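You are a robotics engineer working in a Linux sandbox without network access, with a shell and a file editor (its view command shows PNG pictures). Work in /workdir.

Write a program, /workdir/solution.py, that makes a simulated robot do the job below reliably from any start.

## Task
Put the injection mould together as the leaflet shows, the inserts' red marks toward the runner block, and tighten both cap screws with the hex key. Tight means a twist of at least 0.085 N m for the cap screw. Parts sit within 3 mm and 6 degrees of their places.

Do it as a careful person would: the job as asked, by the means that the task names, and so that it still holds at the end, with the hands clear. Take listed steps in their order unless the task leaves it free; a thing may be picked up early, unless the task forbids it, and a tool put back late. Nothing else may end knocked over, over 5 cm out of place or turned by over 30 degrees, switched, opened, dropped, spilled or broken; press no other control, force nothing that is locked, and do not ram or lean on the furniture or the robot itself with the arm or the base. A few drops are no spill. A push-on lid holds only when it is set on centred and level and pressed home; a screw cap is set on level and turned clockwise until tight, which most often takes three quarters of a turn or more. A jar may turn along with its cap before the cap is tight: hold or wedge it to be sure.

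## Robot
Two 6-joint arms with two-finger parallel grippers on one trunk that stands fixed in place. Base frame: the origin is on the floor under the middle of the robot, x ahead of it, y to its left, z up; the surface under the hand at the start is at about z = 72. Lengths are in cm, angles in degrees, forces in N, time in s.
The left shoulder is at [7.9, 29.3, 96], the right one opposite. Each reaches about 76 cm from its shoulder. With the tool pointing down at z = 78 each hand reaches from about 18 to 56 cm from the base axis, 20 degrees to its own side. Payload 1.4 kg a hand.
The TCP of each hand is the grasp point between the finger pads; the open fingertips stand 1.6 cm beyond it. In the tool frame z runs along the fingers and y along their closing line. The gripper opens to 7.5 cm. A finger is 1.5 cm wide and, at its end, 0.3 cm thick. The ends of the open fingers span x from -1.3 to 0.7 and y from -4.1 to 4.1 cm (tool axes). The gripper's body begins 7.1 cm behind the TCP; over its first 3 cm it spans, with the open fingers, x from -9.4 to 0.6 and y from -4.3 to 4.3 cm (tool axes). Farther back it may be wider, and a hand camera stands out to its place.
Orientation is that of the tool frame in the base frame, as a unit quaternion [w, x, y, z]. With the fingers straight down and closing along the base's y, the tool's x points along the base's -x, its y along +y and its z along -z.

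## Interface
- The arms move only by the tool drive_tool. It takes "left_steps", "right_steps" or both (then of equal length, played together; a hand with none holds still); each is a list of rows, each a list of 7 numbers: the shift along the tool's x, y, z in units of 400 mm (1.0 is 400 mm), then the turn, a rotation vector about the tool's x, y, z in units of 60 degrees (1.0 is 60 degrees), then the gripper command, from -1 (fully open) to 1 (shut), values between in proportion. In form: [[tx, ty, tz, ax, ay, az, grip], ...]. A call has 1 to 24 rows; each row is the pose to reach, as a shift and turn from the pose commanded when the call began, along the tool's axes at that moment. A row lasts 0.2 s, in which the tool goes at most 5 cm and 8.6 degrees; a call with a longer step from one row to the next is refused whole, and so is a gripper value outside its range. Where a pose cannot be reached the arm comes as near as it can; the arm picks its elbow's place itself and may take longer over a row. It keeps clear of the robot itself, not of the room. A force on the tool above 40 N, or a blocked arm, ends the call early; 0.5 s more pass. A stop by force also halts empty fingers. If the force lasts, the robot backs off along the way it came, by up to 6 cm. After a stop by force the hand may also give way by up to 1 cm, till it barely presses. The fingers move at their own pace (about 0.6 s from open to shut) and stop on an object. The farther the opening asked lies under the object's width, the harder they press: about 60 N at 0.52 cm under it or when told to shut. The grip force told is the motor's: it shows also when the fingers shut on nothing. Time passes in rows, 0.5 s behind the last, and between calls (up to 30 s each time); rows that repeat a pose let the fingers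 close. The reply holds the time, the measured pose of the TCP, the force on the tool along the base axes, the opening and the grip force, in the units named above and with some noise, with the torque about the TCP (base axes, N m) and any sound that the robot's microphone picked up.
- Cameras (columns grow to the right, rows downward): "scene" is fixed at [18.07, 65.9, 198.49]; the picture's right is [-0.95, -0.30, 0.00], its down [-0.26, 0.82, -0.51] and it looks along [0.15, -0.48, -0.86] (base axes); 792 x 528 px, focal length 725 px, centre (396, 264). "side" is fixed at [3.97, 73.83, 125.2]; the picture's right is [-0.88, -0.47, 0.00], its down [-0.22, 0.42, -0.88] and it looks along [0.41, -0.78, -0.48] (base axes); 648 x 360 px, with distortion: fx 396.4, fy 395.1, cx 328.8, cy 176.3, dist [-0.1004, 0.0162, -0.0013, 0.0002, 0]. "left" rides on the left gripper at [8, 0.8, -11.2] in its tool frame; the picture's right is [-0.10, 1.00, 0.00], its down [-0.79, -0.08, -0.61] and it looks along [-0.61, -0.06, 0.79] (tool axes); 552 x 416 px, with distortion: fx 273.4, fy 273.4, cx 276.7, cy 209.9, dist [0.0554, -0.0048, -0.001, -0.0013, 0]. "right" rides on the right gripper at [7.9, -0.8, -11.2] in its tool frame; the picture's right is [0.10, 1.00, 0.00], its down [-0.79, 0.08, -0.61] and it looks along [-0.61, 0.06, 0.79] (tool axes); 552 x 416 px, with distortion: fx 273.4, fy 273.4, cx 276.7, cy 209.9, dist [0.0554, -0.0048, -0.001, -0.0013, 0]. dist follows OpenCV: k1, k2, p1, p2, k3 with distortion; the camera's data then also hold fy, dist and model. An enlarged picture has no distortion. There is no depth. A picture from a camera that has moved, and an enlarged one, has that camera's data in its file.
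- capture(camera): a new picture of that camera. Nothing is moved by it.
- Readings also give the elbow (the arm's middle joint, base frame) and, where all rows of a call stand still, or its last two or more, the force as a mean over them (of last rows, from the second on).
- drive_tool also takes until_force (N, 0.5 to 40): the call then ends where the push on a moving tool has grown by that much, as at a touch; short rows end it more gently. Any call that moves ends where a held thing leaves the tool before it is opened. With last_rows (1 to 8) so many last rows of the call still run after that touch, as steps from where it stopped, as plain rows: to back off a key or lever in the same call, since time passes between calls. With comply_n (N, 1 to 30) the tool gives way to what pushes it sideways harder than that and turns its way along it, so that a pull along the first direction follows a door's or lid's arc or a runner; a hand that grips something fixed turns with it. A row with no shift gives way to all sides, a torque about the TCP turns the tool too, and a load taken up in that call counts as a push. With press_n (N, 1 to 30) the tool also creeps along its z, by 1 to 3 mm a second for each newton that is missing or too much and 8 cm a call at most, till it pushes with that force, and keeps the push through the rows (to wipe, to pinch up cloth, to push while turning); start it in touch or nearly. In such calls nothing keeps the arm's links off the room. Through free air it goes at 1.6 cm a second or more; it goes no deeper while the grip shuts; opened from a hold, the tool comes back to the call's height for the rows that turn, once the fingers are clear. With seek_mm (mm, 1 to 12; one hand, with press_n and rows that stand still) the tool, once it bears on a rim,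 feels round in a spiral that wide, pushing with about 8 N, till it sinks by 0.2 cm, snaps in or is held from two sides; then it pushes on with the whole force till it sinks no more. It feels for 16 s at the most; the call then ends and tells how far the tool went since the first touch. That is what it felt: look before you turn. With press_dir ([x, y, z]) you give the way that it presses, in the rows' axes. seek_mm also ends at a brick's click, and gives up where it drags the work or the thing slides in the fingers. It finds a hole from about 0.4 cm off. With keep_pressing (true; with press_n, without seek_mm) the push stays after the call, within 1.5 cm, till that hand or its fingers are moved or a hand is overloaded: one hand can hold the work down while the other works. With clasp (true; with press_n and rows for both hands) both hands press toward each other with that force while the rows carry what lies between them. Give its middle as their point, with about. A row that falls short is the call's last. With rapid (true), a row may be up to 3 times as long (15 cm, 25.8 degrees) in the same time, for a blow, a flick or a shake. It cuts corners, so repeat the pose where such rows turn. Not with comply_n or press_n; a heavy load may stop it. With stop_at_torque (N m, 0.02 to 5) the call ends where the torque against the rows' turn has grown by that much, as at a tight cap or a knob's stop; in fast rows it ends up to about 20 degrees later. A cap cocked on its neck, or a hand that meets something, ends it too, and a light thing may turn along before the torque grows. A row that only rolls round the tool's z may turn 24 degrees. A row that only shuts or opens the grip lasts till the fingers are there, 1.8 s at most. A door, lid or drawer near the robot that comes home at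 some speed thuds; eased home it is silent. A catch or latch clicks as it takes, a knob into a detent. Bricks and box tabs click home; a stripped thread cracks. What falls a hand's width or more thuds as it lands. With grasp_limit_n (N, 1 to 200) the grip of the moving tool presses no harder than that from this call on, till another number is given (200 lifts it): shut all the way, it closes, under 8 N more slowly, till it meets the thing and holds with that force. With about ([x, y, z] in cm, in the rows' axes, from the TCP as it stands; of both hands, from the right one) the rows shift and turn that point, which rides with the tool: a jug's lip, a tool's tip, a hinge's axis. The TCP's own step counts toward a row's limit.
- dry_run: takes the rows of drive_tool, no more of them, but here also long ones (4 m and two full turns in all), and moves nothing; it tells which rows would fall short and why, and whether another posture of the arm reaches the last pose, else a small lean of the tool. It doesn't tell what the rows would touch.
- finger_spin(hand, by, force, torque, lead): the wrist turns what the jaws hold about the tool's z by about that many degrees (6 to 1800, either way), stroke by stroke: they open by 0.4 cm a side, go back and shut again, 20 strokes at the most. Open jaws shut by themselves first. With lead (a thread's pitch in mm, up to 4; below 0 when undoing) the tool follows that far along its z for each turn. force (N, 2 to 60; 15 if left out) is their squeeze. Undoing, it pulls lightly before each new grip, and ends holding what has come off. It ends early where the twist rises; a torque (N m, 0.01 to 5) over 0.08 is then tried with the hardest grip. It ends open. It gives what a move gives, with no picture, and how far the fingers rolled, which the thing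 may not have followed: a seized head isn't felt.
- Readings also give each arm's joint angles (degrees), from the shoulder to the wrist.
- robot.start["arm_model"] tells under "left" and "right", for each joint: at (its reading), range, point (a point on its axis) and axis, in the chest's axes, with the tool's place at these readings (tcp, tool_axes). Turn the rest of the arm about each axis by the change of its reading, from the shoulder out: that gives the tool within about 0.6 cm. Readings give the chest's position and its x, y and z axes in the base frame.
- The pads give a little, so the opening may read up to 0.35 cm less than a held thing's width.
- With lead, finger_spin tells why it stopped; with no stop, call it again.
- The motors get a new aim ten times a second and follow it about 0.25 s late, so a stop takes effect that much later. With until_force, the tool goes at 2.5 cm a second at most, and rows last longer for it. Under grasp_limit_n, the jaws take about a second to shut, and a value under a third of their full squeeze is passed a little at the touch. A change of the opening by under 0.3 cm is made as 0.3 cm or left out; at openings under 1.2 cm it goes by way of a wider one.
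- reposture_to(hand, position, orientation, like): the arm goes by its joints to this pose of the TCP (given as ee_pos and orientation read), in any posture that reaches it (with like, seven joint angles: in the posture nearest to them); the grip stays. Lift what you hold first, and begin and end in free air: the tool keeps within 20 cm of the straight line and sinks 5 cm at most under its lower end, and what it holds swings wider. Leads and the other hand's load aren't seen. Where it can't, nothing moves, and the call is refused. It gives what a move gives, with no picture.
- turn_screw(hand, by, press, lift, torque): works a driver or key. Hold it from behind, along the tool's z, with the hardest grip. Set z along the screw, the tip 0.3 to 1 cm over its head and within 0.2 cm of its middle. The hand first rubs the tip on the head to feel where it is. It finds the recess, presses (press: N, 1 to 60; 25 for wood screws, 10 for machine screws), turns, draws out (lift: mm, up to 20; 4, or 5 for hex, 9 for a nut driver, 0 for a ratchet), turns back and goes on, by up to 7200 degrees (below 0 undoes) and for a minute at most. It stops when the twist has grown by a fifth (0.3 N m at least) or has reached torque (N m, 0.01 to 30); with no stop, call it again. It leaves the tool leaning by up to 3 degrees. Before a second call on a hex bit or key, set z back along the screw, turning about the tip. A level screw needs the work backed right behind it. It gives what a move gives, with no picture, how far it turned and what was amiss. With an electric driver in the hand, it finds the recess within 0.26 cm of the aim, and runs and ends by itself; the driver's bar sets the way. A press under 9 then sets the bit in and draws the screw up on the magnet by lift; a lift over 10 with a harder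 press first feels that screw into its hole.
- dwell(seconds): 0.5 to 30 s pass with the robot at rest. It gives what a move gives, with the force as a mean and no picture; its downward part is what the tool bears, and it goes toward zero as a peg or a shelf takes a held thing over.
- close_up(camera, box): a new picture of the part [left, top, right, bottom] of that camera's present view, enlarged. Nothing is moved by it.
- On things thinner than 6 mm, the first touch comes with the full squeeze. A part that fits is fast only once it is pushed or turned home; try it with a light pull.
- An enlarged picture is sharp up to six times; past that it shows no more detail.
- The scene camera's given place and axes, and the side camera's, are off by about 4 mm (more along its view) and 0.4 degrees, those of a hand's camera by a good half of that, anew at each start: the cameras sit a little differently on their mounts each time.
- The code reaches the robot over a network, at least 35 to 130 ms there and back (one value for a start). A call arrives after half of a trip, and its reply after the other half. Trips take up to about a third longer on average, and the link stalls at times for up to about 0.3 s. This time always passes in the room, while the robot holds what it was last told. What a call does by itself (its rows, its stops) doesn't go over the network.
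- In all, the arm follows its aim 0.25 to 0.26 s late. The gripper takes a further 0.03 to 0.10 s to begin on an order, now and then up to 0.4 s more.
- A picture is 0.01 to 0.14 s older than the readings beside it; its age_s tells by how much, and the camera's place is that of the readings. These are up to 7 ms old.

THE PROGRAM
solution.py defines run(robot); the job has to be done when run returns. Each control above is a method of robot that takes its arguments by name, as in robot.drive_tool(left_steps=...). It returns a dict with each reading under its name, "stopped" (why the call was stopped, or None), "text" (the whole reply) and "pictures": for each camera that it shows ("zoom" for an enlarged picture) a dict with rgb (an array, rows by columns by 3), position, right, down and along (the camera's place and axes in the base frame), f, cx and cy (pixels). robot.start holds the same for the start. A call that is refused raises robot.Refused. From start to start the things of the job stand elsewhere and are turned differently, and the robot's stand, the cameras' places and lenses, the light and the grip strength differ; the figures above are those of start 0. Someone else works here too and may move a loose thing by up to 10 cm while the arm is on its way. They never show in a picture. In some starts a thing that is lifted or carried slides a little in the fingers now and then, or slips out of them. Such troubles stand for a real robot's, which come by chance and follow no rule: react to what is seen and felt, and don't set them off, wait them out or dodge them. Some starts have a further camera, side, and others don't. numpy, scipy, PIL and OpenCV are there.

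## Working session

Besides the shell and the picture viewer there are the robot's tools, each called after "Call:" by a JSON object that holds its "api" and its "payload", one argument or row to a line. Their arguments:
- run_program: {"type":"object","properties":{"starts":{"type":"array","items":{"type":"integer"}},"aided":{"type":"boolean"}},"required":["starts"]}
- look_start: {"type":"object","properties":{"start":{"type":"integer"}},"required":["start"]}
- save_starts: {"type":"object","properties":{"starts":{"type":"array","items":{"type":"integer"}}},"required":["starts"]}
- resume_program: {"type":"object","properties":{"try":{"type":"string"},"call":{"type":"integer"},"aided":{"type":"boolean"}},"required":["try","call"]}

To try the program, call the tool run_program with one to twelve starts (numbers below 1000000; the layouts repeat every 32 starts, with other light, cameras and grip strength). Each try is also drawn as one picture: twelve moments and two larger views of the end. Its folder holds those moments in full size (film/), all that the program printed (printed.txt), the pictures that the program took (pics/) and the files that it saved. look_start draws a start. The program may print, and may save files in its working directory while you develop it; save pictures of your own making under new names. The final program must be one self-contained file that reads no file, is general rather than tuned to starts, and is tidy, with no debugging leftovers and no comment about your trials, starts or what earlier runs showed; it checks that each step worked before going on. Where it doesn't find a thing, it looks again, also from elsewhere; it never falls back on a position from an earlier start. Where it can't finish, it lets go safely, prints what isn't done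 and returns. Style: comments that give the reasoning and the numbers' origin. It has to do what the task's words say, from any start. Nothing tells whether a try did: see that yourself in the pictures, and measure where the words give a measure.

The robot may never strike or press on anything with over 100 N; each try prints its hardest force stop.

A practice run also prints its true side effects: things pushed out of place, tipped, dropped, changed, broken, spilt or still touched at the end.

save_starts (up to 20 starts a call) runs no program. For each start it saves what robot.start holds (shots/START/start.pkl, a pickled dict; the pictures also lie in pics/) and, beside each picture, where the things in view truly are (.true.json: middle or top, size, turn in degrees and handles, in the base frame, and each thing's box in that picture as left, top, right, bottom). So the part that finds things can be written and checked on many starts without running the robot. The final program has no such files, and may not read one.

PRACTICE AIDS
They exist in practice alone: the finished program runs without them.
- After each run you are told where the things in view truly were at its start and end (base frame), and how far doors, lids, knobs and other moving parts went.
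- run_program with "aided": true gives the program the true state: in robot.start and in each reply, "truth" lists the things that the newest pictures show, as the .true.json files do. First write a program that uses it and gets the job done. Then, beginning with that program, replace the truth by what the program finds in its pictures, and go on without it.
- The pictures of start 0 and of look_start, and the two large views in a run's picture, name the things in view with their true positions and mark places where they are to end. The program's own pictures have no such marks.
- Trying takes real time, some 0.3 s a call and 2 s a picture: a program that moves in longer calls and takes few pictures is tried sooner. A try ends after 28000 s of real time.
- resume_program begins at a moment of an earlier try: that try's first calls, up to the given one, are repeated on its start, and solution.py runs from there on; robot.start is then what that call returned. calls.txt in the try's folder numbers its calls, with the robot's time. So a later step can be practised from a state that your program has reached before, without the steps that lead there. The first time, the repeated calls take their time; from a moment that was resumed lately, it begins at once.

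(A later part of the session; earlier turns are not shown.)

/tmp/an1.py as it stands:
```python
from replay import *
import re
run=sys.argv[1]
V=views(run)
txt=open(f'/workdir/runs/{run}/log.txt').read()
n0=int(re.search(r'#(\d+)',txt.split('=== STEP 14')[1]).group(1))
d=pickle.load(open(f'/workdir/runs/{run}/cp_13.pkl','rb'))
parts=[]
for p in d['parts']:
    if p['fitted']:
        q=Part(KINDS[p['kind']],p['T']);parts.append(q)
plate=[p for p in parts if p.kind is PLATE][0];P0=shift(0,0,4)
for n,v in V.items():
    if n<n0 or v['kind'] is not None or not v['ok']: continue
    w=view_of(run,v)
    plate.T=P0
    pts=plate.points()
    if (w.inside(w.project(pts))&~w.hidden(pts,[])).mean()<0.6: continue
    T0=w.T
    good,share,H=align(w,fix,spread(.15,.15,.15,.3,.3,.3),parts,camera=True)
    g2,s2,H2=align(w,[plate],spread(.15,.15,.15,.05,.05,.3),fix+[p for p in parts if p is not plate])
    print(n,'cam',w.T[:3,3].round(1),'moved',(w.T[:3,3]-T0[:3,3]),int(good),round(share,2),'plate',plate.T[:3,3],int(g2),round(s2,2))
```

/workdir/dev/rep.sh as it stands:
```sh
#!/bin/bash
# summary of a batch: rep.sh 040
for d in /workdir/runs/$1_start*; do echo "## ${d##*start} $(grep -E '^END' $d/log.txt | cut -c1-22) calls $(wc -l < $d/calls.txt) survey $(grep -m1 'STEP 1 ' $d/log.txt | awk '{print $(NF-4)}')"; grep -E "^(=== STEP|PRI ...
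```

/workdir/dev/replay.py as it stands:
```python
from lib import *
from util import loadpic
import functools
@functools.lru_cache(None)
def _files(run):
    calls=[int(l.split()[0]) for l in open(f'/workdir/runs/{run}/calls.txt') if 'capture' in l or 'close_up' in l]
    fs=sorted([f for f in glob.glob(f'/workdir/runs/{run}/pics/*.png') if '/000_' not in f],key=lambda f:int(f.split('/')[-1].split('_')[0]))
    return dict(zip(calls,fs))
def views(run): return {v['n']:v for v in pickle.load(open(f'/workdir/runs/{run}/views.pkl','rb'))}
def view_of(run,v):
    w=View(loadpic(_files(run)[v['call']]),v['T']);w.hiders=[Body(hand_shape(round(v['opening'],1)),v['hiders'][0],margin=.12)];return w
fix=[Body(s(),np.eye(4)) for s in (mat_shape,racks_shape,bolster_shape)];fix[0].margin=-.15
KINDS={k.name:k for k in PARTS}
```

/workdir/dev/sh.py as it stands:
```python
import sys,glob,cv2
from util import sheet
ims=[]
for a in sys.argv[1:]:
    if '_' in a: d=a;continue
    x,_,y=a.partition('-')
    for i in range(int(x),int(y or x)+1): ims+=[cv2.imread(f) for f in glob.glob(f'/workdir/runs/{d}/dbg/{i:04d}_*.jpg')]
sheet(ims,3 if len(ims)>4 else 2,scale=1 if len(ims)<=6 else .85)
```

```bash
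cd /workdir; for s in 0 5 10 12; do echo "## $s"; grep -E "=== STEP (15|16|17|18|19)" -A12 runs/041_start$s/log.txt | grep -E "STEP|#" | awk '/STEP/{s=$3;p=1;next} p{match($0,/#[0-9]+/); printf "%s:%s ", s, substr($0,RSTART,RLENGTH); p=0}'; echo; ./p /tmp/an1.py 041_start$s | awk '{print}' | sed 's/moved.*plate/plate/' | head -22; done
```

```text
## 0
15:#763 16:#787 17:#823 18:#838 19:#876 
782 cam [-16.4   6.2  25.1] plate [-0.11 -0.11  4.01] 314 0.99
797 cam [ 6.3  1.8 21. ] plate [-0.11 -0.11  4.04] 279 0.92
830 cam [-7.6 -2.8 21.8] plate [-0.1 -0.1  4. ] 336 0.85
836 cam [-7.3 -3.  21.6] plate [-0.09 -0.1   4.  ] 337 0.85
874 cam [-0.3 -4.6 23.7] plate [-0.08  0.01  4.02] 155 0.69
876 cam [-7.8 -9.1 20.8] plate [-0.1  -0.1   4.01] 296 0.85
886 cam [ -6.7 -20.3  11.8] plate [-0.11 -0.09  4.04] 186 0.84
909 cam [-7.7 -4.3 20.7] plate [-0.05 -0.1   3.94] 272 0.74
954 cam [-8.2  6.9 20.8] plate [-0.08 -0.13  4.04] 307 0.88
## 5
15:#1227 16:#1268 17:#1304 18:#1321 19:#1346 
1249 cam [-1.3  9.2 25.8] plate [0.12 0.08 4.03] 214 0.92
1261 cam [-1.1  9.4 25.1] plate [0.02 0.01 4.03] 206 0.92
1263 cam [-11.8   6.1  27.9] plate [0.04 0.01 3.96] 304 0.97
1311 cam [-7.9 -0.5 22.2] plate [-0.    0.05  3.99] 323 0.86
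1319 cam [-7.8 -0.4 22.2] plate [-0.01  0.06  3.99] 329 0.86
1328 cam [ 0.4 -8.1 22.1] plate [-0.01 -0.01  4.02] 159 0.75
1344 cam [ 1.  -7.9 22.2] plate [-0.06 -0.01  4.04] 190 0.84
1346 cam [-7.8 -6.7 21.2] plate [-0.07  0.06  3.96] 293 0.81
1359 cam [ -7.7 -20.3  10.8] plate [-0.09 -0.11  4.02] 188 0.87
1375 cam [-6.4 -2.2 21.3] plate [-0.05  0.05  3.92] 282 0.9
1384 cam [ -7.6 -20.2  10.9] plate [-0.08 -0.1   4.02] 191 0.88
1425 cam [-7.6  4.4 21.3] plate [-0.01  0.05  3.99] 313 0.87
1450 cam [-7.4  9.2 21.3] plate [-0.01  0.05  4.  ] 306 0.88
1496 cam [-16.4  -5.3  25.4] plate [0.02 0.06 3.93] 229 0.92
1498 cam [-9.9  0.1 28.7] plate [-0.02  0.03  3.95] 261 0.89
1499 cam [-16.9   6.5  25.2] plate [0.05 0.07 3.94] 180 0.94
1502 cam [  7.1 -11.5  25.6] plate [-0.01  0.07  3.99] 196 0.82
1503 cam [ -6.9 -11.3  25.3] plate [-0.02  0.07  4.01] 175 0.87
1513 cam [-0.3 43.2 22.8] plate [-0.02  0.01  4.  ] 114 0.91
1516 cam [ 7.5 -2.2 25.8] plate [-0.01  0.05  4.02] 189 0.81
1531 cam [ -3.1 -19.8  23.8] plate [-0.03  0.03  4.01] 241 0.94
1532 cam [ -9.4 -15.   25.2] plate [-0.04  0.05  4.04] 176 0.87
## 10
15:#1123 16:#1155 17:#1195 18:#1209 19:#1226 
1155 cam [  5.2 -13.   21.2] plate [-0.02  0.09  4.01] 180 0.78
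1171 cam [  5.1 -12.7  20.8] plate [-0.04  0.1   4.02] 172 0.75
1179 cam [  5.2 -12.7  20.8] plate [-0.06  0.1   4.01] 174 0.75
1187 cam [  5.2 -12.8  20.7] plate [-0.03  0.09  4.02] 177 0.76
1191 cam [  5.2 -12.9  20.9] plate [-0.03  0.09  4.01] 168 0.74
1202 cam [-6.7 -4.6 21.5] plate [-0.04  0.11  3.95] 305 0.86
1207 cam [-6.3 -4.6 21.5] plate [-0.05  0.1   3.95] 323 0.93
1217 cam [ 0.6 -7.9 21.7] plate [-0.04  0.03  4.04] 140 0.65
1224 cam [ 0.9 -7.8 21.8] plate [-0.04  0.06  4.06] 167 0.74
1226 cam [ -7.2 -10.5  20.5] plate [-0.07  0.08  4.  ] 267 0.81
1238 cam [ -3.6 -21.6  12. ] plate [-0.05 -0.03  4.04] 148 0.74
1256 cam [-8.  -5.7 20.6] plate [-0.05  0.07  3.93] 262 0.73
1291 cam [-8.   5.5 20.4] plate [-0.02  0.12  3.95] 298 0.85
## 12
15:#532 16:#562 17:#600 18:#614 19:#634 
515 cam [  7.7 -26.9  10.6] plate [-0.13  0.02  4.02] 99 0.87
547 cam [-10.6  25.1   9.7] plate [-0.09 -0.1   4.01] 176 0.9
553 cam [-3.2  5.1 25.1] plate [-0.11 -0.06  4.02] 216 0.95
560 cam [-3.   4.8 24.7] plate [-0.09 -0.04  4.02] 235 0.92
606 cam [-7.8 -3.  22.3] plate [0.   0.   3.99] 304 0.83
612 cam [-7.7 -3.  22.4] plate [0.01 0.01 3.98] 311 0.86
623 cam [ 0.5 -8.5 22.2] plate [0.01 0.02 3.98] 121 0.62
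632 cam [ 1.2 -8.3 22.4] plate [0.   0.03 4.  ] 146 0.72
634 cam [-8.2 -8.4 21.3] plate [-0.    0.    3.98] 255 0.75
646 cam [-13.7 -15.   11.8] plate [-0.03 -0.01  4.01] 245 0.81
663 cam [-7.6 -3.9 21.2] plate [ 0.   -0.02  3.93] 258 0.77
674 cam [-13.7 -15.2  11.7] plate [-0.03 -0.    4.01] 225 0.75
699 cam [ -3.1 -22.7  12. ] plate [0.03 0.05 4.02] 162 0.86
718 cam [-7.5  3.  21.2] plate [0.02 0.05 3.94] 266 0.82
784 cam [-8.3  7.8 21.6] plate [0.01 0.02 4.  ] 289 0.85
```

```bash
cd /workdir; bash dev/rep.sh 041 14; for s in 0 1 5; do echo "## $s"; grep -v certainty runs/041_start$s/log.txt | grep -B14 -m1 "cap screw isn't in its place" | cut -c1-150; done
```

```text
## 0 END t 1987.5 cpu 94.88 calls 1452 survey 225.9
     [14] the cap screw isn't where it was
     [15] the cap screw isn't in its place
     [18] the fingers didn't close on the locating ring
     [21] The mould is together, and both cap screws are tight.
## 1 END t 2086.0 cpu 96.02 calls 1546 survey 301.8
     [15] the cap screw isn't in its place
     [21] The mould is together, and both cap screws are tight.
## 10 END t 1889.5 cpu 96.72 calls 1437 survey 180.4
     [21] The mould is together, and both cap screws are tight.
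## 11 END t 1995.0 cpu 106.4 calls 1472 survey 285.0
     [2] the runner block isn't where it was
     [21] The mould is together, and both cap screws are tight.
## 12 END t 1975.2 cpu 86.83 calls 1501 survey 164.8
     [19] the hex key has missed the screw
     [20] STOP drive_tool stopped in row 16 (right hand): the held thing left the tool; the commande
     [20] the hex key has slipped out of the fingers
     [21] The mould is together, and both cap screws are tight.
## 18 END t 2035.1 cpu 93.83 calls 1513 survey 196.6
     [2] TEXT 156 right hand out of reach, approached as far as the arm can: row 2 (row 2: the arm 
     [2] the right hand doesn't get to its place
     [21] The mould is together, and both cap screws are tight.
## 26 END t 2402.8 cpu 119.6 calls 1682 survey 362.5
     [4] the cavity insert isn't where it was
     [21] The mould is together, and both cap screws are tight.
## 27 END t 2529.8 cpu 128.4 calls 1915 survey 357.1
     [8] no free way for the left arm
  2x   [15] the cap screw isn't held as it should be
     [19] the hex key didn't stay as it was laid
     [21] The mould is together, and both cap screws are tight.
## 4 END t 1903.5 cpu 98.74 calls 1427 survey 191.4
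     [21] The mould is together, and both cap screws are tight.
## 5 END t 4278.4 cpu 339.0 calls 2798 survey 247.5
     [15] the cap screw isn't in its place
     [19] the hex key has missed the screw
     [20] the hex key has missed the screw
     [20] the right hand doesn't get to its place
     [20] no hex key is to be found
     [21] Not done: tightening a cap screw
## 6 END t 2512.2 cpu 123.8 calls 1796 survey 314.0
     [14] TEXT 806 right hand out of reach, approached as far as the arm can: row 12 (row 12: the ar
  2x   [14] the right arm is caught on something
     [18] the fingers didn't close on the locating ring
     [19] the hex key doesn't go in
     [19] the hex key has missed the screw
     [21] The mould is together, and both cap screws are tight.
## 8 END t 2056.7 cpu 99.94 calls 1515 survey 210.7
     [14] TEXT 869 right hand out of reach, approached as far as the arm can: row 3 (row 3: the arm 
     [21] The mould is together, and both cap screws are tight.
## 0
< line_up [0.27 7.13 6.05] [0.05 1.37] -44.8 [-3.0, -0.4, 0.3] t 1184.3
> try_rim
< try_rim [-0.15  6.87  4.1 ] [-0.67  2.22] -44.6 [-2.1, 0.8, 1.6] t 1191.5
  look  right t=1191.5 ok=True 400/433 [ 0.06 -0.04 -0.09 -0.26 -0.2  -0.26]
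  track #778 cap screw True 0.70/20 [ 0.01 -0.01 -0.01  0.01  0.22  0.02]
> press_down
< press_down [-0.22  7.02  3.03] [-0.06  0.9 ] -45.7 [-1.5, -0.2, 4.1] t 1195.2
  look  right t=1195.2 ok=True 337/358 [-0.13 -0.02 -0.05 -0.43  1.37 -0.04]
  track #779 cap screw True 0.70/23 [-0.03 -0.01 -0.01 -0.02  0.82  0.02]
< seat [-0.21  6.99  2.98] [1.58 2.04] -45.9 [-1.5, -0.2, 4.1] t 1195.2
    follow 5 [-0.04 -3.96 -0.87  4.85 -0.02  0.05] err [-0.04  0.06 -0.21  0.16  0.02 -0.04] tip [ 0.06 -0.01  0.04]
  look #780 right t=1199.4 ok=True 408/483 [-0.13 -0.13  0.1  -0.46  0.25 -0.43]
  look  right t=1199.4 ok=True 65/83 [ 0.09  0.1   0.01  0.07 -0.16  0.08]
  track #781 cap screw True 0.81/74 [-0.02  0.04  0.26 -0.82 -0.03 -0.01]
PRINT the cap screw isn't in its place
## 1
< line_up [0.13 7.12 5.7 ] [0.63 1.01] 135.7 [-1.1, 1.0, -0.9] t 1279.6
> try_rim
< try_rim [-0.17  6.82  4.15] [-0.02  2.01] 135.6 [1.3, 0.4, 1.7] t 1286.7
  look  right t=1286.7 ok=True 347/404 [ 0.1  -0.1  -0.1  -0.28 -0.27  0.83]
  track #794 cap screw True 0.67/24 [-0.06 -0.01  0.    0.    1.13  0.03]
> press_down
< press_down [0.23 6.82 3.37] [-0.72 -0.65] 135.2 [0.9, 1.2, 5.0] t 1290.5
  look  right t=1290.5 ok=True 204/418 [ 0.02 -0.01 -0.   -0.35  1.9  -0.46]
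  track #795 cap screw True 0.79/24 [ 0.08 -0.02 -0.06  0.01  1.26  0.05]
< seat [0.2  6.85 3.32] [-2.56 -1.7 ] 135.3 [0.9, 1.2, 5.0] t 1290.5
    follow 5 [-0.07 -5.25 -1.05  6.24  0.    0.09] err [-0.   -0.06  0.2  -0.47  0.01  0.02] tip [ 0.03  0.02 -0.02]
  look #796 right t=1294.2 ok=True 448/526 [-0.21 -0.03  0.07 -0.48 -0.89 -0.61]
  look  right t=1294.2 ok=False 14/98 [ 0.  0.  0. -0.  0. -0.]
  track #797 cap screw False 0.19/52 [0. 0. 0. 0. 0. 0.]
PRINT the cap screw isn't in its place
## 5
< line_up [0.22 7.36 6.39] [-0.16 -1.71] 135.1 [-0.2, -0.2, -0.8] t 1255.8
> try_rim
< try_rim [-0.56  6.83  4.33] [-1.51  0.48] 135.2 [1.4, 0.9, 2.5] t 1262.9
  look  right t=1262.9 ok=True 313/394 [ 0.32 -0.35  0.17 -2.21 -2.03 -0.51]
  track #1259 cap screw True 0.86/14 [-0.   -0.01 -0.   -0.01  0.12  0.02]
> press_down
< press_down [0.09 6.69 3.29] [-0.69 -0.89] 134.7 [-1.1, -0.5, 5.1] t 1266.9
  look  right t=1266.9 ok=True 379/414 [-0.08  0.04 -0.08  1.    0.94 -0.15]
  track #1260 cap screw True 0.93/14 [ 0.02 -0.   -0.    0.02 -0.16  0.01]
< seat [0.01 6.74 3.3 ] [-0.71 -1.82] 135.5 [-1.1, -0.5, 5.1] t 1266.9
    follow 5 [-0.09 -5.58 -0.89  6.39  0.    0.12] err [-0.05 -0.23 -0.06 -0.36  0.07  0.77] tip [0.19 0.15 0.16]
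  look #1261 right t=1271.2 ok=True 421/498 [-0.12 -0.02  0.01 -0.63 -1.08 -0.86]
  look  right t=1271.2 ok=True 86/104 [-0.01  0.05  0.02  0.04 -0.03  0.04]
  track #1262 cap screw True 0.88/73 [-0.    0.08  0.24 -1.15  0.17  0.  ]
PRINT the cap screw isn't in its place
```

```bash
cd /workdir; ./p dev/sh.py 041_start0 779 781 783 041_start1 795 797 799 041_start5 1260 1262 1264; for s in 0 1 5; do echo "## $s"; grep -v certainty runs/041_start$s/log.txt | grep -A16 -m1 "cap screw isn't in its place" | cut -c1-130; done
```

```text
## 0
PRINT the cap screw isn't in its place
> recover cap screw
    follow 5 [-0.04 -3.25 -2.2   5.48 -0.02  0.05] err [ 0.    0.09 -0.19  0.4  -0.01 -0.05] tip [-0.04 -0.01  0.06]
> seen_in_mould cap screw
    follow 13 [ 26.8  -42.3   40.38 -39.15 -51.11  13.88] err [-0.04 -0.17 -0.23  0.15  0.16 -0.19] tip [0.04 0.08 0.21]
  look #782 right t=1207.5 ok=True 701/711 [ 0.14 -0.17 -0.01 -0.03  0.57  0.04]
  look  right t=1207.5 ok=True 418/518 [ 0.03  0.07 -0.1   0.1  -0.13  0.12]
  track #783 cap screw True 0.89/54 [-0.03  0.03  0.03 -0.82 -1.19 -0.  ]
  track #784 cap screw True 0.89/55 [-0.03  0.02 -0.47  0.11 -2.1  -0.  ]
  track #785 cap screw True 0.86/57 [-0.05  0.01 -0.96  1.14 -2.87 -0.01]
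  track #786 cap screw False 0.22/73 [0. 0. 0. 0. 0. 0.]
CHECKPOINT 15 call 916
=== STEP 16 running the cap screws down t 1207.5 call 916 cpu 73
    follow 21 [-19.    10.97   6.76   0.87  15.3  132.06] err [-0.04  0.03  0.12  0.52 -0.33 -0.36] tip [-0.26 -0.24 -0.03]
  look #787 right t=1216.4 ok=True 342/430 [-0.21 -0.03 -0.02 -0.29 -0.11 -0.21]
  track #788 cap screw True 0.84/70 [ 0.01  0.03  0.04 -0.02  0.05 -0.  ]
FLATS [ 0.02 -6.95  2.7 ] -28.84931701837645 [([39.5, -7.5, 77.3], -25.0)]
## 1
PRINT the cap screw isn't in its place
> recover cap screw
> seen_in_mould cap screw
    follow 23 [ -19.81   -5.72  -26.5    29.52   29.24 -146.82] err [-0.14  0.21 -0.12  0.16  0.25  0.62] tip [-0.04 -0.07 -0.09]
  look #798 right t=1303.6 ok=True 574/694 [ 0.35  0.01  0.06 -0.1  -0.33 -0.12]
  look  right t=1303.6 ok=True 348/575 [ 0.27 -0.13 -0.11 -0.47 -0.76 -0.18]
  track #799 cap screw True 0.84/58 [-0.01  0.01  0.01  2.84  2.03 -0.01]
  track #800 cap screw True 0.86/59 [ 0.01  0.01 -0.37  2.13  3.83 -0.01]
  track #801 cap screw True 0.87/61 [ 0.02  0.02 -0.73  1.5   5.69 -0.01]
  track #802 cap screw False 0.13/76 [0. 0. 0. 0. 0. 0.]
CHECKPOINT 15 call 1008
=== STEP 16 running the cap screws down t 1303.6 call 1008 cpu 75
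    follow 23 [-12.62   2.23  18.94 -13.97   7.21 146.26] err [ 0.11  0.44 -0.44 -0.02 -0.02 -0.46] tip [ 0.14  0.08 -0.11]
  look #803 right t=1313.2 ok=True 366/419 [-0.59  0.18  0.01  0.59  1.02  0.06]
  track #804 cap screw True 0.78/74 [-0.07  0.    0.08  0.01  0.    0.  ]
FLATS [ 0.02 -7.01  2.7 ] 15.518009363476326 [([44.7, -17.5, 77.4], 121.0)]
> twirl cap screw
## 5
PRINT the cap screw isn't in its place
> recover cap screw
> seen_in_mould cap screw
    follow 19 [ -22.46   -8.51  -23.34   25.62   37.71 -115.14] err [ 0.02  0.21 -0.55  0.39  0.08  0.14] tip [0.08 0.05 0.1 ]
  look #1263 right t=1279.5 ok=True 663/705 [ 0.32 -0.29 -0.03 -0.03  0.32  0.15]
  look  right t=1279.5 ok=True 367/486 [ 0.06  0.01 -0.06  0.03 -0.11 -0.07]
  track #1264 cap screw True 0.91/64 [-0.04  0.04 -0.05 -2.19  0.13  0.01]
  track #1265 cap screw True 0.95/62 [-0.04  0.06 -0.44 -3.3   1.34  0.01]
  track #1266 cap screw True 0.94/65 [-0.03  0.08 -0.81 -4.47  2.58  0.01]
  track #1267 cap screw False 0.09/78 [0. 0. 0. 0. 0. 0.]
CHECKPOINT 15 call 998
=== STEP 16 running the cap screws down t 1279.5 call 998 cpu 92
    follow 19 [-13.29   4.29  15.86  -9.07   3.09 117.99] err [-0.07 -0.02 -0.19  0.06  0.03  0.21] tip [ 0.12 -0.02  0.08]
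  look #1268 right t=1288.0 ok=True 382/459 [-0.24  0.23  0.05 -0.07  0.04  0.11]
  track #1269 cap screw True 0.90/71 [-0.09 -0.11 -0.14  0.11 -0.08  0.  ]
FLATS [ 0.02 -6.99  2.7 ] 24.843419845392347 [([44.5, -17.5, 77.3], 120.0)]
> twirl cap screw
```

View /tmp/a.png

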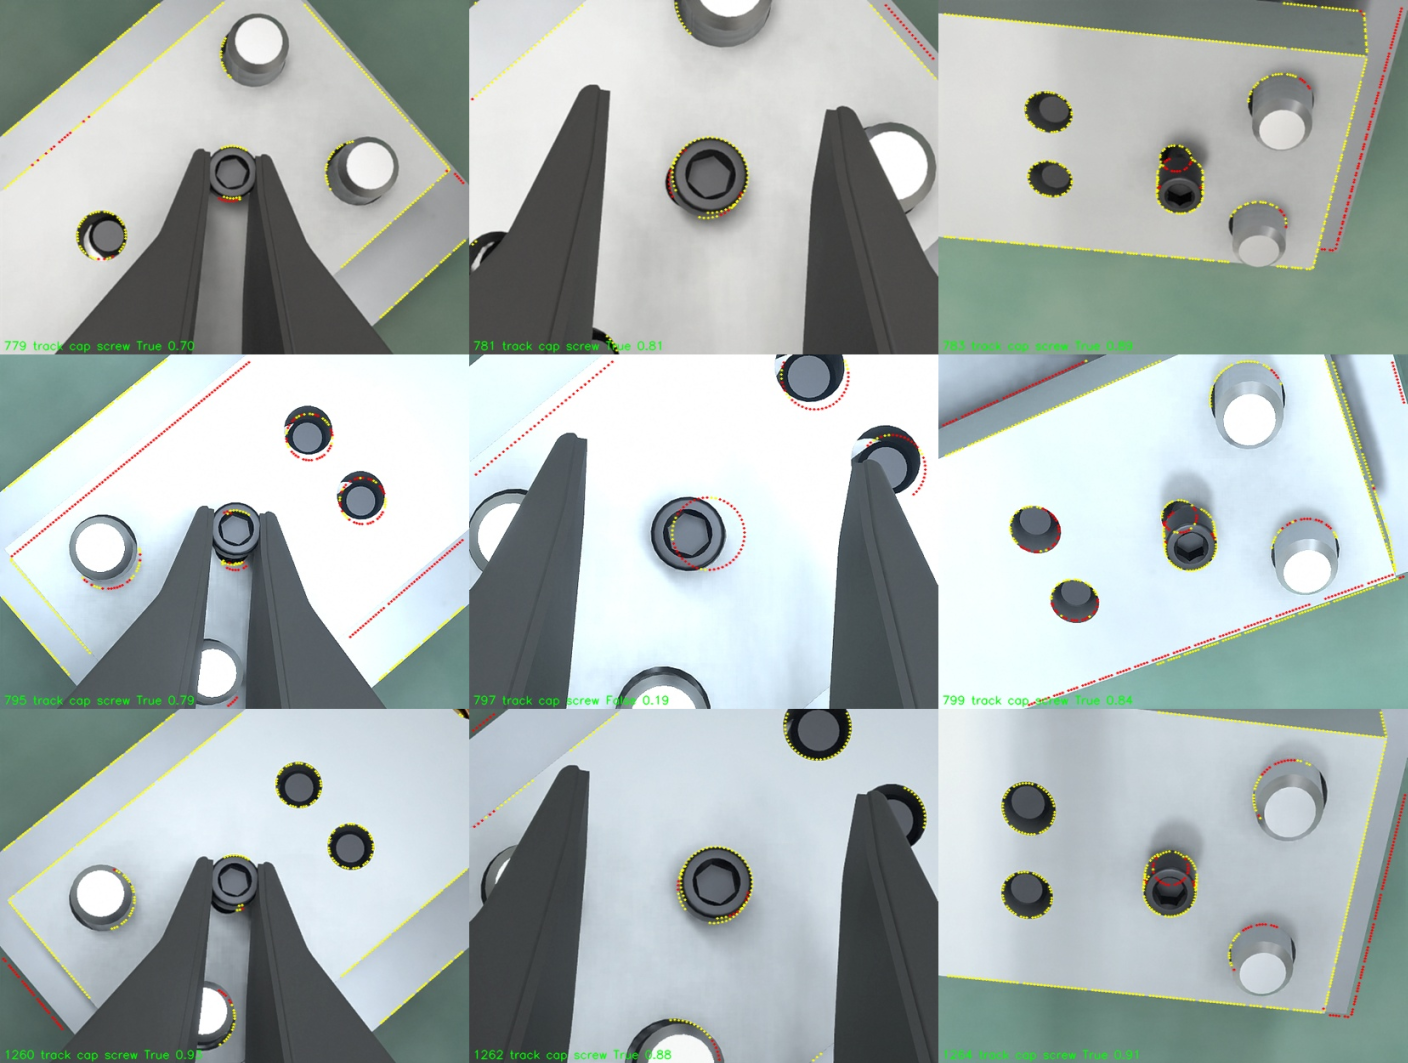

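```bash
cd /workdir; show(){ echo "## $1 $2"; grep -v certainty runs/041_start$1/log.txt | grep -B$3 -A${4:-0} -m${5:-1} "$2" | cut -c1-190; }; show 0 "didn't close on" 12; show 6 "didn't close on" 12; show 27 "isn't held as" 9 0 2; show 6 "is caught" 7 0 2; show 8 "out of reach" 4 3; show 18 "get to its place" 22
```

```text
## 0 didn't close on
    follow 4 [ 0.17  2.62  0.31 -3.12 -0.06  0.27] err [-0.09 -0.04  0.44 -0.23 -0.05  0.12] tip [-0.18  0.09 -0.12]
  track #840 locating ring True 0.93/259 [ 0.   -0.03  0.05 -0.32 -0.08  0.  ]
    jerk [-0.5   0.29 -0.  ] -> [ 0.08 -0.01 -0.02 -0.61  0.29  0.  ]
  track #841 locating ring True 0.91/262 [ 0.04  0.02  0.05 -0.29 -0.13  0.02]
    follow 3 [ 0.18  1.9  -0.19 -1.3  -0.36 -0.27] err [ 0.04 -0.38  0.18 -0.62 -0.03 -0.03] tip [ 0.19 -0.21  0.17]
  track #842 locating ring True 0.94/258 [-0.12 -0.03  0.03 -0.2  -0.09 -0.  ]
    follow 1 [-0.17  0.24  0.44  0.23  0.05  0.16] err [-0.02 -0.22  0.55 -0.15 -0.04 -0.06] tip [-0.17  0.17 -0.02]
  track #843 locating ring True 0.93/257 [-0.07 -0.01  0.05 -0.2  -0.06  0.01]
    follow 1 [ 0.02  0.5  -1.32  0.67  0.02  0.07] err [ 0.06 -0.5   0.36 -0.33 -0.03 -0.07] tip [ 0.08 -0.04  0.2 ]
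  track #844 locating ring True 0.94/260 [ 0.01  0.03  0.04 -0.18 -0.05 -0.  ]
    follow 1 [-0.03  0.55 -0.1   0.06  0.03  0.04] err [-0.04 -0.24  0.08 -0.08 -0.01 -0.04] tip [ 0.02 -0.07  0.13]
  track #845 locating ring True 0.93/258 [-0.04 -0.04  0.05 -0.21 -0.09  0.01]
PRINT the fingers didn't close on the locating ring
## 6 didn't close on
  track #1011 sprue bush True 0.89/329 [-0.02  0.04 -0.14 -0.37 -0.24 -0.  ]
CHECKPOINT 17 call 1291
=== STEP 18 fitting a locating ring t 1879.2 call 1291 cpu 99
PLAN locating ring [ 10.55 -21.27   0.55] [('right', 0, 0, (6.6, 6.6), array([0. , 0. , 5.4]), '')]
> take locating ring
    follow 17 [-32.95  15.79 -16.    -0.96  -0.86 -12.19] err [-0.15 -0.3   0.81 -0.42 -0.14  0.49] tip [-0.18 -0.19 -0.09]
  look #1012 right t=1886.1 ok=True 137/138 [-0.14  0.    0.1  -0.    0.27 -0.28]
  track #1013 locating ring True 0.92/254 [ 0.1  -0.04 -0.02  0.05 -0.19 -0.15]
    follow 4 [ 0.08  1.39  1.89 -3.82  0.08 -0.84] err [-0.06 -0.03  0.01 -0.1  -0.08  0.04] tip [ 0.05 -0.08  0.01]
  track #1014 locating ring True 0.95/262 [ 0.02  0.03 -0.02  0.01 -0.21 -0.  ]
    follow 3 [ 0.1   1.44  0.45 -1.78  0.03 -0.08] err [-0.12 -0.08  0.42 -0.43 -0.04  0.08] tip [-0.04 -0.11 -0.12]
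  track #1015 locating ring True 0.96/260 [-0.   -0.02 -0.02 -0.03 -0.16  0.  ]
PRINT the fingers didn't close on the locating ring
## 27 isn't held as
  track #1001 cap screw True 0.80/160 [ 0.02  0.01  0.07 -0.23  0.73  0.01]
    jerk [-1.02  0.    0.  ] -> [ 0.01  0.01  0.02 -0.99  0.01 -0.  ]
  track #1002 cap screw True 0.80/156 [ 0.02  0.02  0.07 -0.06  0.79  0.  ]
    follow 2 [ 0.8   3.5  -0.56 -2.36 -1.17  0.  ] err [-0.32 -0.02 -0.35  0.35  0.07 -0.  ] tip [ 0.03 -0.22  0.07]
  track #1003 cap screw True 0.62/159 [ 0.04  0.06 -0.02  0.26 -0.99 -0.02]
    jerk [ 0.66  0.   -0.  ] -> [-0.09  0.02  0.02  0.61  0.   -0.  ]
  track #1004 cap screw True 0.62/156 [ 0.03 -0.01 -0.   -0.09 -0.54  0.01]
    follow 5 [  0.12 -10.29  -1.23  11.45  -0.04  -0.13] err [-0.04 -0.01  0.38 -0.77 -0.08 -0.26] tip [-0.02 -0.02 -0.05]
  track #1005 cap screw False 0.69/16 [0. 0. 0. 0. 0. 0.]
PRINT the cap screw isn't held as it should be
> recover cap screw
    follow 5 [ 0.12 -8.86 -2.69 11.48 -0.04 -0.13] err [-0.02 -0.41  0.54 -0.56  0.04 -0.37] tip [-0.04  0.07  0.02]
> put_aside
> lay_down
    follow 40 [104.93  28.05 -24.71 -20.39 -30.57 -52.63] err [ 0.03 -0.49  0.54 -0.14 -0.24 -0.37] tip [-0.08 -0.16  0.11]
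  look #1006 right t=1381.1 ok=True 338/348 [ 0.03  0.03 -0.1   0.11  0.08  0.2 ]
  track #1007 cap screw False 0.69/16 [0. 0. 0. 0. 0. 0.]
PRINT the cap screw isn't held as it should be
## 6 is caught
    follow 6 [-1.29  8.9   0.44 -7.75  0.57  2.24] err [ 0.11  0.03  0.53 -0.41  0.25  0.06] tip [-0.13  0.25 -0.1 ]
  track #813 cap screw True 0.60/85 [ 0.01  0.07 -0.01  0.43 -0.32  0.03]
    jerk [-0.49 -0.    0.  ] -> [ 0.07  0.    0.   -0.5  -0.02  0.1 ]
  track #814 cap screw True 0.61/83 [ 0.02  0.03 -0.02  0.05 -0.26  0.01]
    follow 3 [-0.07  4.93 -0.33 -4.65 -0.01  0.29] err [-0.07 -0.25 -0.59 -0.96 -0.01  0.22] tip [ 0.66 -0.59  0.48]
  track #815 cap screw True 0.64/74 [-0.04 -0.03 -0.05 -0.19 -0.26 -0.01]
    follow 3 [ 0.16  1.41  1.39 -0.96 -0.16 -0.4 ] err [-0.11 -0.23 -0.09 -2.75 -0.32 -0.2 ] tip [ 0.77 -0.78  0.75]
PRINT the right arm is caught on something
--
PLAN cap screw [-13.13 -45.12  -0.4 ] [('right', 1, 37, (2.8, 2.8), array([ 0. , -7. ,  3.3]), '')]
PLAN cap screw [16.37 -8.25  0.34] [('right', 2, 27, (2.8, 2.2), array([ 0. , -7. ,  3.3]), '')]
> take cap screw
    follow 14 [-18.74  -3.09  33.95 -70.39  23.95  80.46] err [ 0.14 -0.22  0.03  0.18 -0.05 -0.26] tip [0.05 0.06 0.07]
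  look #853 right t=1158.4 ok=True 114/116 [ 0.06  0.07 -0.07 -0.2  -0.04 -0.31]
  track #854 cap screw True 0.77/124 [-0.04 -0.22 -0.07 -0.27 -0.25 -0.02]
    follow 4 [-0.74  7.18  0.55 -7.94 -0.01  0.27] err [ 0.71 -6.4  -0.56  7.43 -0.   -0.17] tip [0.16 0.34 2.01]
PRINT the right arm is caught on something
## 8 out of reach
    jerk [-0.24 -0.39 -0.  ] -> [ 0.11 -0.01 -0.   -0.09 -0.6  -0.  ]
  track #856 cap screw True 0.88/162 [ 0.06  0.04  0.04 -0.15  0.22  0.01]
    jerk [-0.35  0.   -0.  ] -> [ 0.06 -0.02 -0.01 -0.39 -0.03  0.01]
  track #857 cap screw True 0.89/161 [-0.04  0.   -0.06 -0.03 -0.53  0.  ]
    TEXT 869 right hand out of reach, approached as far as the arm can: row 3 (row 3: the arm would meet the robot's body; short by 0.6 cm and 0.0 degrees)
    follow 3 [-0.07  2.5   1.12 -3.93  0.28 -0.18] err [ 0.15 -0.89 -0.11  1.43 -0.03 -0.33] tip [-0.19  0.02  0.4 ]
  track #858 cap screw True 0.89/163 [ 0.07  0.05  0.01 -0.11  0.43  0.01]
    follow 2 [-0.5   2.66 -1.15 -1.13  0.52  0.75] err [-0.04 -0.39 -0.24  0.65  0.16  0.35] tip [0.05 0.02 0.22]
## 18 get to its place
CHECKPOINT 1 call 145
=== STEP 2 fitting a runner block t 239.8 call 145 cpu 18
PLAN runner block [-17.91  15.7    0.3 ] [('right', 19, 15, (np.float64(6.0), np.float64(6.0)), array([-3.96, 16.4 ,  1.1 ]), ''), ('left', 15, 45, (np.float64(6.0), np.float64(6.0)), array(
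> take runner block
    follow 22 [  25.8    10.26   -3.99    4.42   10.99 -106.86] err [-0.13 -0.12 -0.27 -0.21 -0.01  0.27] tip [0.25 0.19 0.08]
  look #195 right t=249.8 ok=True 165/167 [-0.14  0.16 -0.06 -0.25  0.06 -0.32]
  track #196 runner block True 0.91/367 [-0.13  0.19  0.04  0.12  0.62 -0.01]
    follow 4 [ 0.27  3.51  0.62 -2.94  0.24 -0.5 ] err [-0.16 -0.03  0.73 -0.08  0.07  0.09] tip [-0.23 -0.4  -0.12]
  track #197 runner block True 0.83/373 [ 0.    0.   -0.02  0.04  0.46  0.5 ]
    jerk [-1.08  0.23 -0.  ] -> [ 0.02  0.01 -0.07 -0.68  0.11  0.  ]
  track #198 runner block True 0.82/373 [ 0.01  0.04 -0.    0.01  0.43  0.51]
    jerk [-0.4  0.   0. ] -> [-0.11 -0.02  0.07 -0.42 -0.   -0.  ]
  track #199 runner block True 0.83/373 [-0.   -0.04 -0.02 -0.09  0.47  0.39]
    TEXT 156 right hand out of reach, approached as far as the arm can: row 2 (row 2: the arm would meet the robot's body; short by 0.4 cm and 0.0 degrees)
    follow 3 [ 0.39  2.39 -0.71 -1.08 -0.53 -0.35] err [-0.21 -1.27  0.11  0.47  0.21  0.25] tip [0.18 0.13 0.67]
  track #200 runner block True 0.81/371 [-0.08  0.03  0.03  0.19  0.37  0.53]
    follow 2 [ 0.44  1.72  0.23 -1.23 -0.37 -0.33] err [-0.32 -1.73 -0.12  1.14  0.48  0.33] tip [0.22 0.21 1.04]
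  track #201 runner block True 0.80/372 [-0.08  0.06  0.06  0.09  0.45  0.46]
    follow 2 [ 0.46  1.57  0.49 -1.35 -0.36 -0.35] err [-0.44 -1.5  -0.5   1.35  0.37  0.25] tip [0.36 0.25 1.01]
  track #202 runner block True 0.80/372 [-0.09 -0.    0.   -0.12  0.5   0.58]
    jerk [0.46 0.33 0.  ] -> [-0.13 -0.17  0.06  0.64  0.38  0.11]
  track #203 runner block True 0.81/372 [-0.   -0.03 -0.06 -0.03  0.53  0.39]
PRINT the right hand doesn't get to its place
```

```bash
cd /workdir; grep -v certainty runs/041_start6/log.txt | awk '/=== STEP 14/{f=1} /=== STEP 15/{f=0} f' | grep -v "track.*False" | cut -c1-200 | head -60; grep -v certainty runs/041_start6/log.txt | grep -A14 "didn't close" | cut -c1-160; sed -n 1292,1312p runs/041_start6/calls.txt | cut -c1-200
```

```text
=== STEP 14 fitting a cap screw t 1115.9 call 803 cpu 73
PLAN cap screw [-13.3  -44.93  -0.38] [('right', 0, 46, (2.8, 2.2), array([ 0. , -7. ,  3.3]), '')]
PLAN cap screw [16.37 -8.25  0.34] [('right', 2, 27, (2.8, 2.2), array([ 0. , -7. ,  3.3]), '')]
> take cap screw
    TEXT 806 right hand out of reach, approached as far as the arm can: row 12 (row 12: the arm would meet the robot's body; short by 0.9 cm and 2.0 degrees)
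    follow 27 [-67.52 -15.53  59.4  -77.1  -37.43 -71.5 ] err [ 0.57 -1.18 -0.74  0.58 -0.44 -2.6 ] tip [ 0.89 -0.24  0.73]
  look #811 right t=1126.2 ok=True 108/112 [-0.08  0.09  0.02  0.11 -0.27 -0.22]
  track #812 cap screw True 0.77/105 [-0.02 -0.2  -0.21 -0.77  0.1  -0.06]
    follow 6 [-1.29  8.9   0.44 -7.75  0.57  2.24] err [ 0.11  0.03  0.53 -0.41  0.25  0.06] tip [-0.13  0.25 -0.1 ]
  track #813 cap screw True 0.60/85 [ 0.01  0.07 -0.01  0.43 -0.32  0.03]
    jerk [-0.49 -0.    0.  ] -> [ 0.07  0.    0.   -0.5  -0.02  0.1 ]
  track #814 cap screw True 0.61/83 [ 0.02  0.03 -0.02  0.05 -0.26  0.01]
    follow 3 [-0.07  4.93 -0.33 -4.65 -0.01  0.29] err [-0.07 -0.25 -0.59 -0.96 -0.01  0.22] tip [ 0.66 -0.59  0.48]
  track #815 cap screw True 0.64/74 [-0.04 -0.03 -0.05 -0.19 -0.26 -0.01]
    follow 3 [ 0.16  1.41  1.39 -0.96 -0.16 -0.4 ] err [-0.11 -0.23 -0.09 -2.75 -0.32 -0.2 ] tip [ 0.77 -0.78  0.75]
PRINT the right arm is caught on something
> recover cap screw
    follow 5 [  0.13 -13.09   0.38  12.76  -0.09  -0.1 ] err [ 0.07 -0.69 -0.01  0.14 -0.01 -0.4 ] tip [ 0.19 -0.08  0.31]
  look #816 right t=1138.1 ok=True 110/111 [ 0.03 -0.05  0.    0.03 -0.01  0.15]
  track #819 cap screw True 0.81/103 [-0.02 -0.18  0.01 -4.02 -0.35 -0.32]
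  track #820 cap screw True 0.79/102 [ 0.01  0.   -0.   -0.04 -0.24 -0.  ]
> search
    follow 25 [-10.49  -6.31 -37.95  76.88  24.14  16.89] err [-0.01  0.1  -0.12 -0.16  0.36  0.31] tip [ 0.14 -0.05 -0.  ]
  look #828 right t=1147.0 ok=True 210/218 [ 0.06  0.19  0.06  0.03 -0.34 -0.2 ]
  track #829 cap screw True 0.81/166 [-0.02 -0.02 -0.14 -0.8   0.14 -0.06]
  track #830 cap screw True 0.84/161 [-0.04 -0.01  0.   -0.5   0.59 -0.04]
  track #832 cap screw True 0.59/127 [-0.02 -0.14  0.06 -2.31 -0.13  0.8 ]
  track #833 cap screw True 0.50/161 [ 0.03  0.    0.03  0.07 -0.26 -0.05]
  track #835 cap screw True 0.70/134 [ 0.28  0.02  0.04  3.6  -5.43 -0.41]
  track #836 cap screw True 0.55/157 [-0.06  0.02  0.05  0.38  0.93 -0.04]
  track #837 cap screw True 0.61/147 [-0.02 -0.07 -0.03 -0.33 -1.42 -0.13]
  track #838 cap screw True 0.61/148 [ 0.03 -0.01 -0.02 -0.07 -0.44 -0.03]
> second_look cap screw
    follow 17 [ 22.44   6.55  -2.17  11.29 -36.24 -99.13] err [-0.    0.05 -0.11  0.33 -0.04  0.33] tip [-0.09  0.03  0.02]
  look #840 right t=1152.5 ok=True 97/98 [-0.05 -0.19 -0.07  0.    0.39  0.35]
  track #841 cap screw True 0.88/160 [-0.01  0.   -0.01 -0.01 -0.01  0.  ]
  track #842 cap screw True 0.81/161 [ 0.16 -0.27  0.09 -0.28 -0.24 -0.  ]
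  track #843 cap screw True 0.52/163 [-0.05  0.   -0.1  -0.03  0.05  0.  ]
  track #845 cap screw True 0.53/151 [-0.   -0.    0.01 -0.02 -0.15  0.  ]
  track #847 cap screw True 0.66/160 [-0.09  0.01  0.09  0.   -0.24 -0.  ]
  track #849 cap screw True 0.77/120 [ 0.   -0.   -0.   -0.    0.02  0.  ]
PLAN cap screw [-13.13 -45.12  -0.4 ] [('right', 1, 37, (2.8, 2.8), array([ 0. , -7. ,  3.3]), '')]
PLAN cap screw [16.37 -8.25  0.34] [('right', 2, 27, (2.8, 2.2), array([ 0. , -7. ,  3.3]), '')]
> take cap screw
    follow 14 [-18.74  -3.09  33.95 -70.39  23.95  80.46] err [ 0.14 -0.22  0.03  0.18 -0.05 -0.26] tip [0.05 0.06 0.07]
  look #853 right t=1158.4 ok=True 114/116 [ 0.06  0.07 -0.07 -0.2  -0.04 -0.31]
  track #854 cap screw True 0.77/124 [-0.04 -0.22 -0.07 -0.27 -0.25 -0.02]
    follow 4 [-0.74  7.18  0.55 -7.94 -0.01  0.27] err [ 0.71 -6.4  -0.56  7.43 -0.   -0.17] tip [0.16 0.34 2.01]
PRINT the right arm is caught on something
> recover cap screw
    follow 5 [ 0.12 -9.65 -2.08 11.74 -0.07 -0.1 ] err [ 0.06 -0.31  0.34 -0.41 -0.04 -0.39] tip [0.04 0.03 0.08]
  look #855 right t=1163.3 ok=True 98/99 [-0.   -0.01  0.01  0.05 -0.01  0.12]
  track #856 cap screw True 0.66/146 [-0.07 -0.03 -0.21 -1.86 -1.26  0.08]
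  track #857 cap screw True 0.62/150 [-0.03  0.01  0.01  0.   -0.17  0.  ]
  track #859 cap screw True 0.66/131 [-0.15 -0.09  0.18 -4.49  0.86  0.7 ]
  track #866 cap screw True 0.55/141 [-0.09 -0.07 -0.11 -1.32  0.7  -0.38]
  track #867 cap screw True 0.61/132 [ 0.11 -0.03 -0.04 -0.48 -2.01 -0.01]
  track #871 cap screw True 0.50/161 [-0.02 -0.14  0.06 -4.55 -1.47  0.52]
> search
    follow 19 [ -4.18   6.01 -29.98  48.12  12.01  18.7 ] err [ 0.09 -0.01  0.24  0.35 -0.2  -0.41] tip [-0.18  0.24 -0.09]
PRINT the fingers didn't close on the locating ring
> recover locating ring
    follow 5 [ 0.02 -3.39 -1.71  5.1   0.   -0.02] err [-0.01 -0.38  0.12 -0.01  0.    0.02] tip [ 0.06 -0.01  0.24]
  look #1016 right t=1895.2 ok=True 124/125 [ 0.    0.08  0.09  0.07 -0.04 -0.02]
  track #1017 locating ring True 0.94/253 [ 0.05  0.   -0.1  -0.11 -0.25  0.34]
  track #1018 locating ring True 0.92/253 [ 0.04 -0.01 -0.08 -0.08 -0.07 -0.14]
> search
> second_look locating ring
    follow 18 [-15.74 -17.84  17.39   3.58  35.4  106.97] err [-0.11 -0.11 -0.02  0.52  0.08 -0.17] tip [-0.19  0.    0.1 ]
  look #1019 right t=1901.2 ok=True 302/324 [ 0.12 -0.04 -0.09 -0.6   0.3  -0.03]
  track #1020 locating ring True 0.94/251 [ 0.05 -0.01 -0.1  -0.12 -0.1   0.  ]
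  track #1021 locating ring True 0.91/233 [ 0.01  0.05 -0.04 -0.03 -0.06  0.  ]
  track #1022 locating ring False 0.30/261 [0. 0. 0. 0. 0. 0.]
  track #1023 locating ring False 0.07/230 [0. 0. 0. 0. 0. 0.]
  track #1024 locating ring False 0.30/261 [0. 0. 0. 0. 0. 0.]
1292 1881.5 s drive_tool
1293 1886.1 s drive_tool
1294 1886.2 s capture
1295 1886.4 s close_up
1296 1888.2 s drive_tool
1297 1888.4 s close_up
1298 1890.0 s drive_tool
1299 1890.2 s close_up
1300 1891.5 s drive_tool
1301 1892.4 s drive_tool
1302 1893.2 s drive_tool
1303 1895.2 s drive_tool
1304 1895.4 s capture
1305 1895.6 s close_up
1306 1901.2 s drive_tool
1307 1901.3 s capture
1308 1901.6 s close_up
1309 1903.5 s drive_tool
1310 1909.0 s drive_tool
1311 1911.8 s drive_tool
1312 1911.9 s capture
```

```bash
cd /workdir; ./p dev/sh.py 041_start6 812 815 854 1015 1016 041_start0 845 846 041_start27 1004 1005
```

```text
(no output)
```

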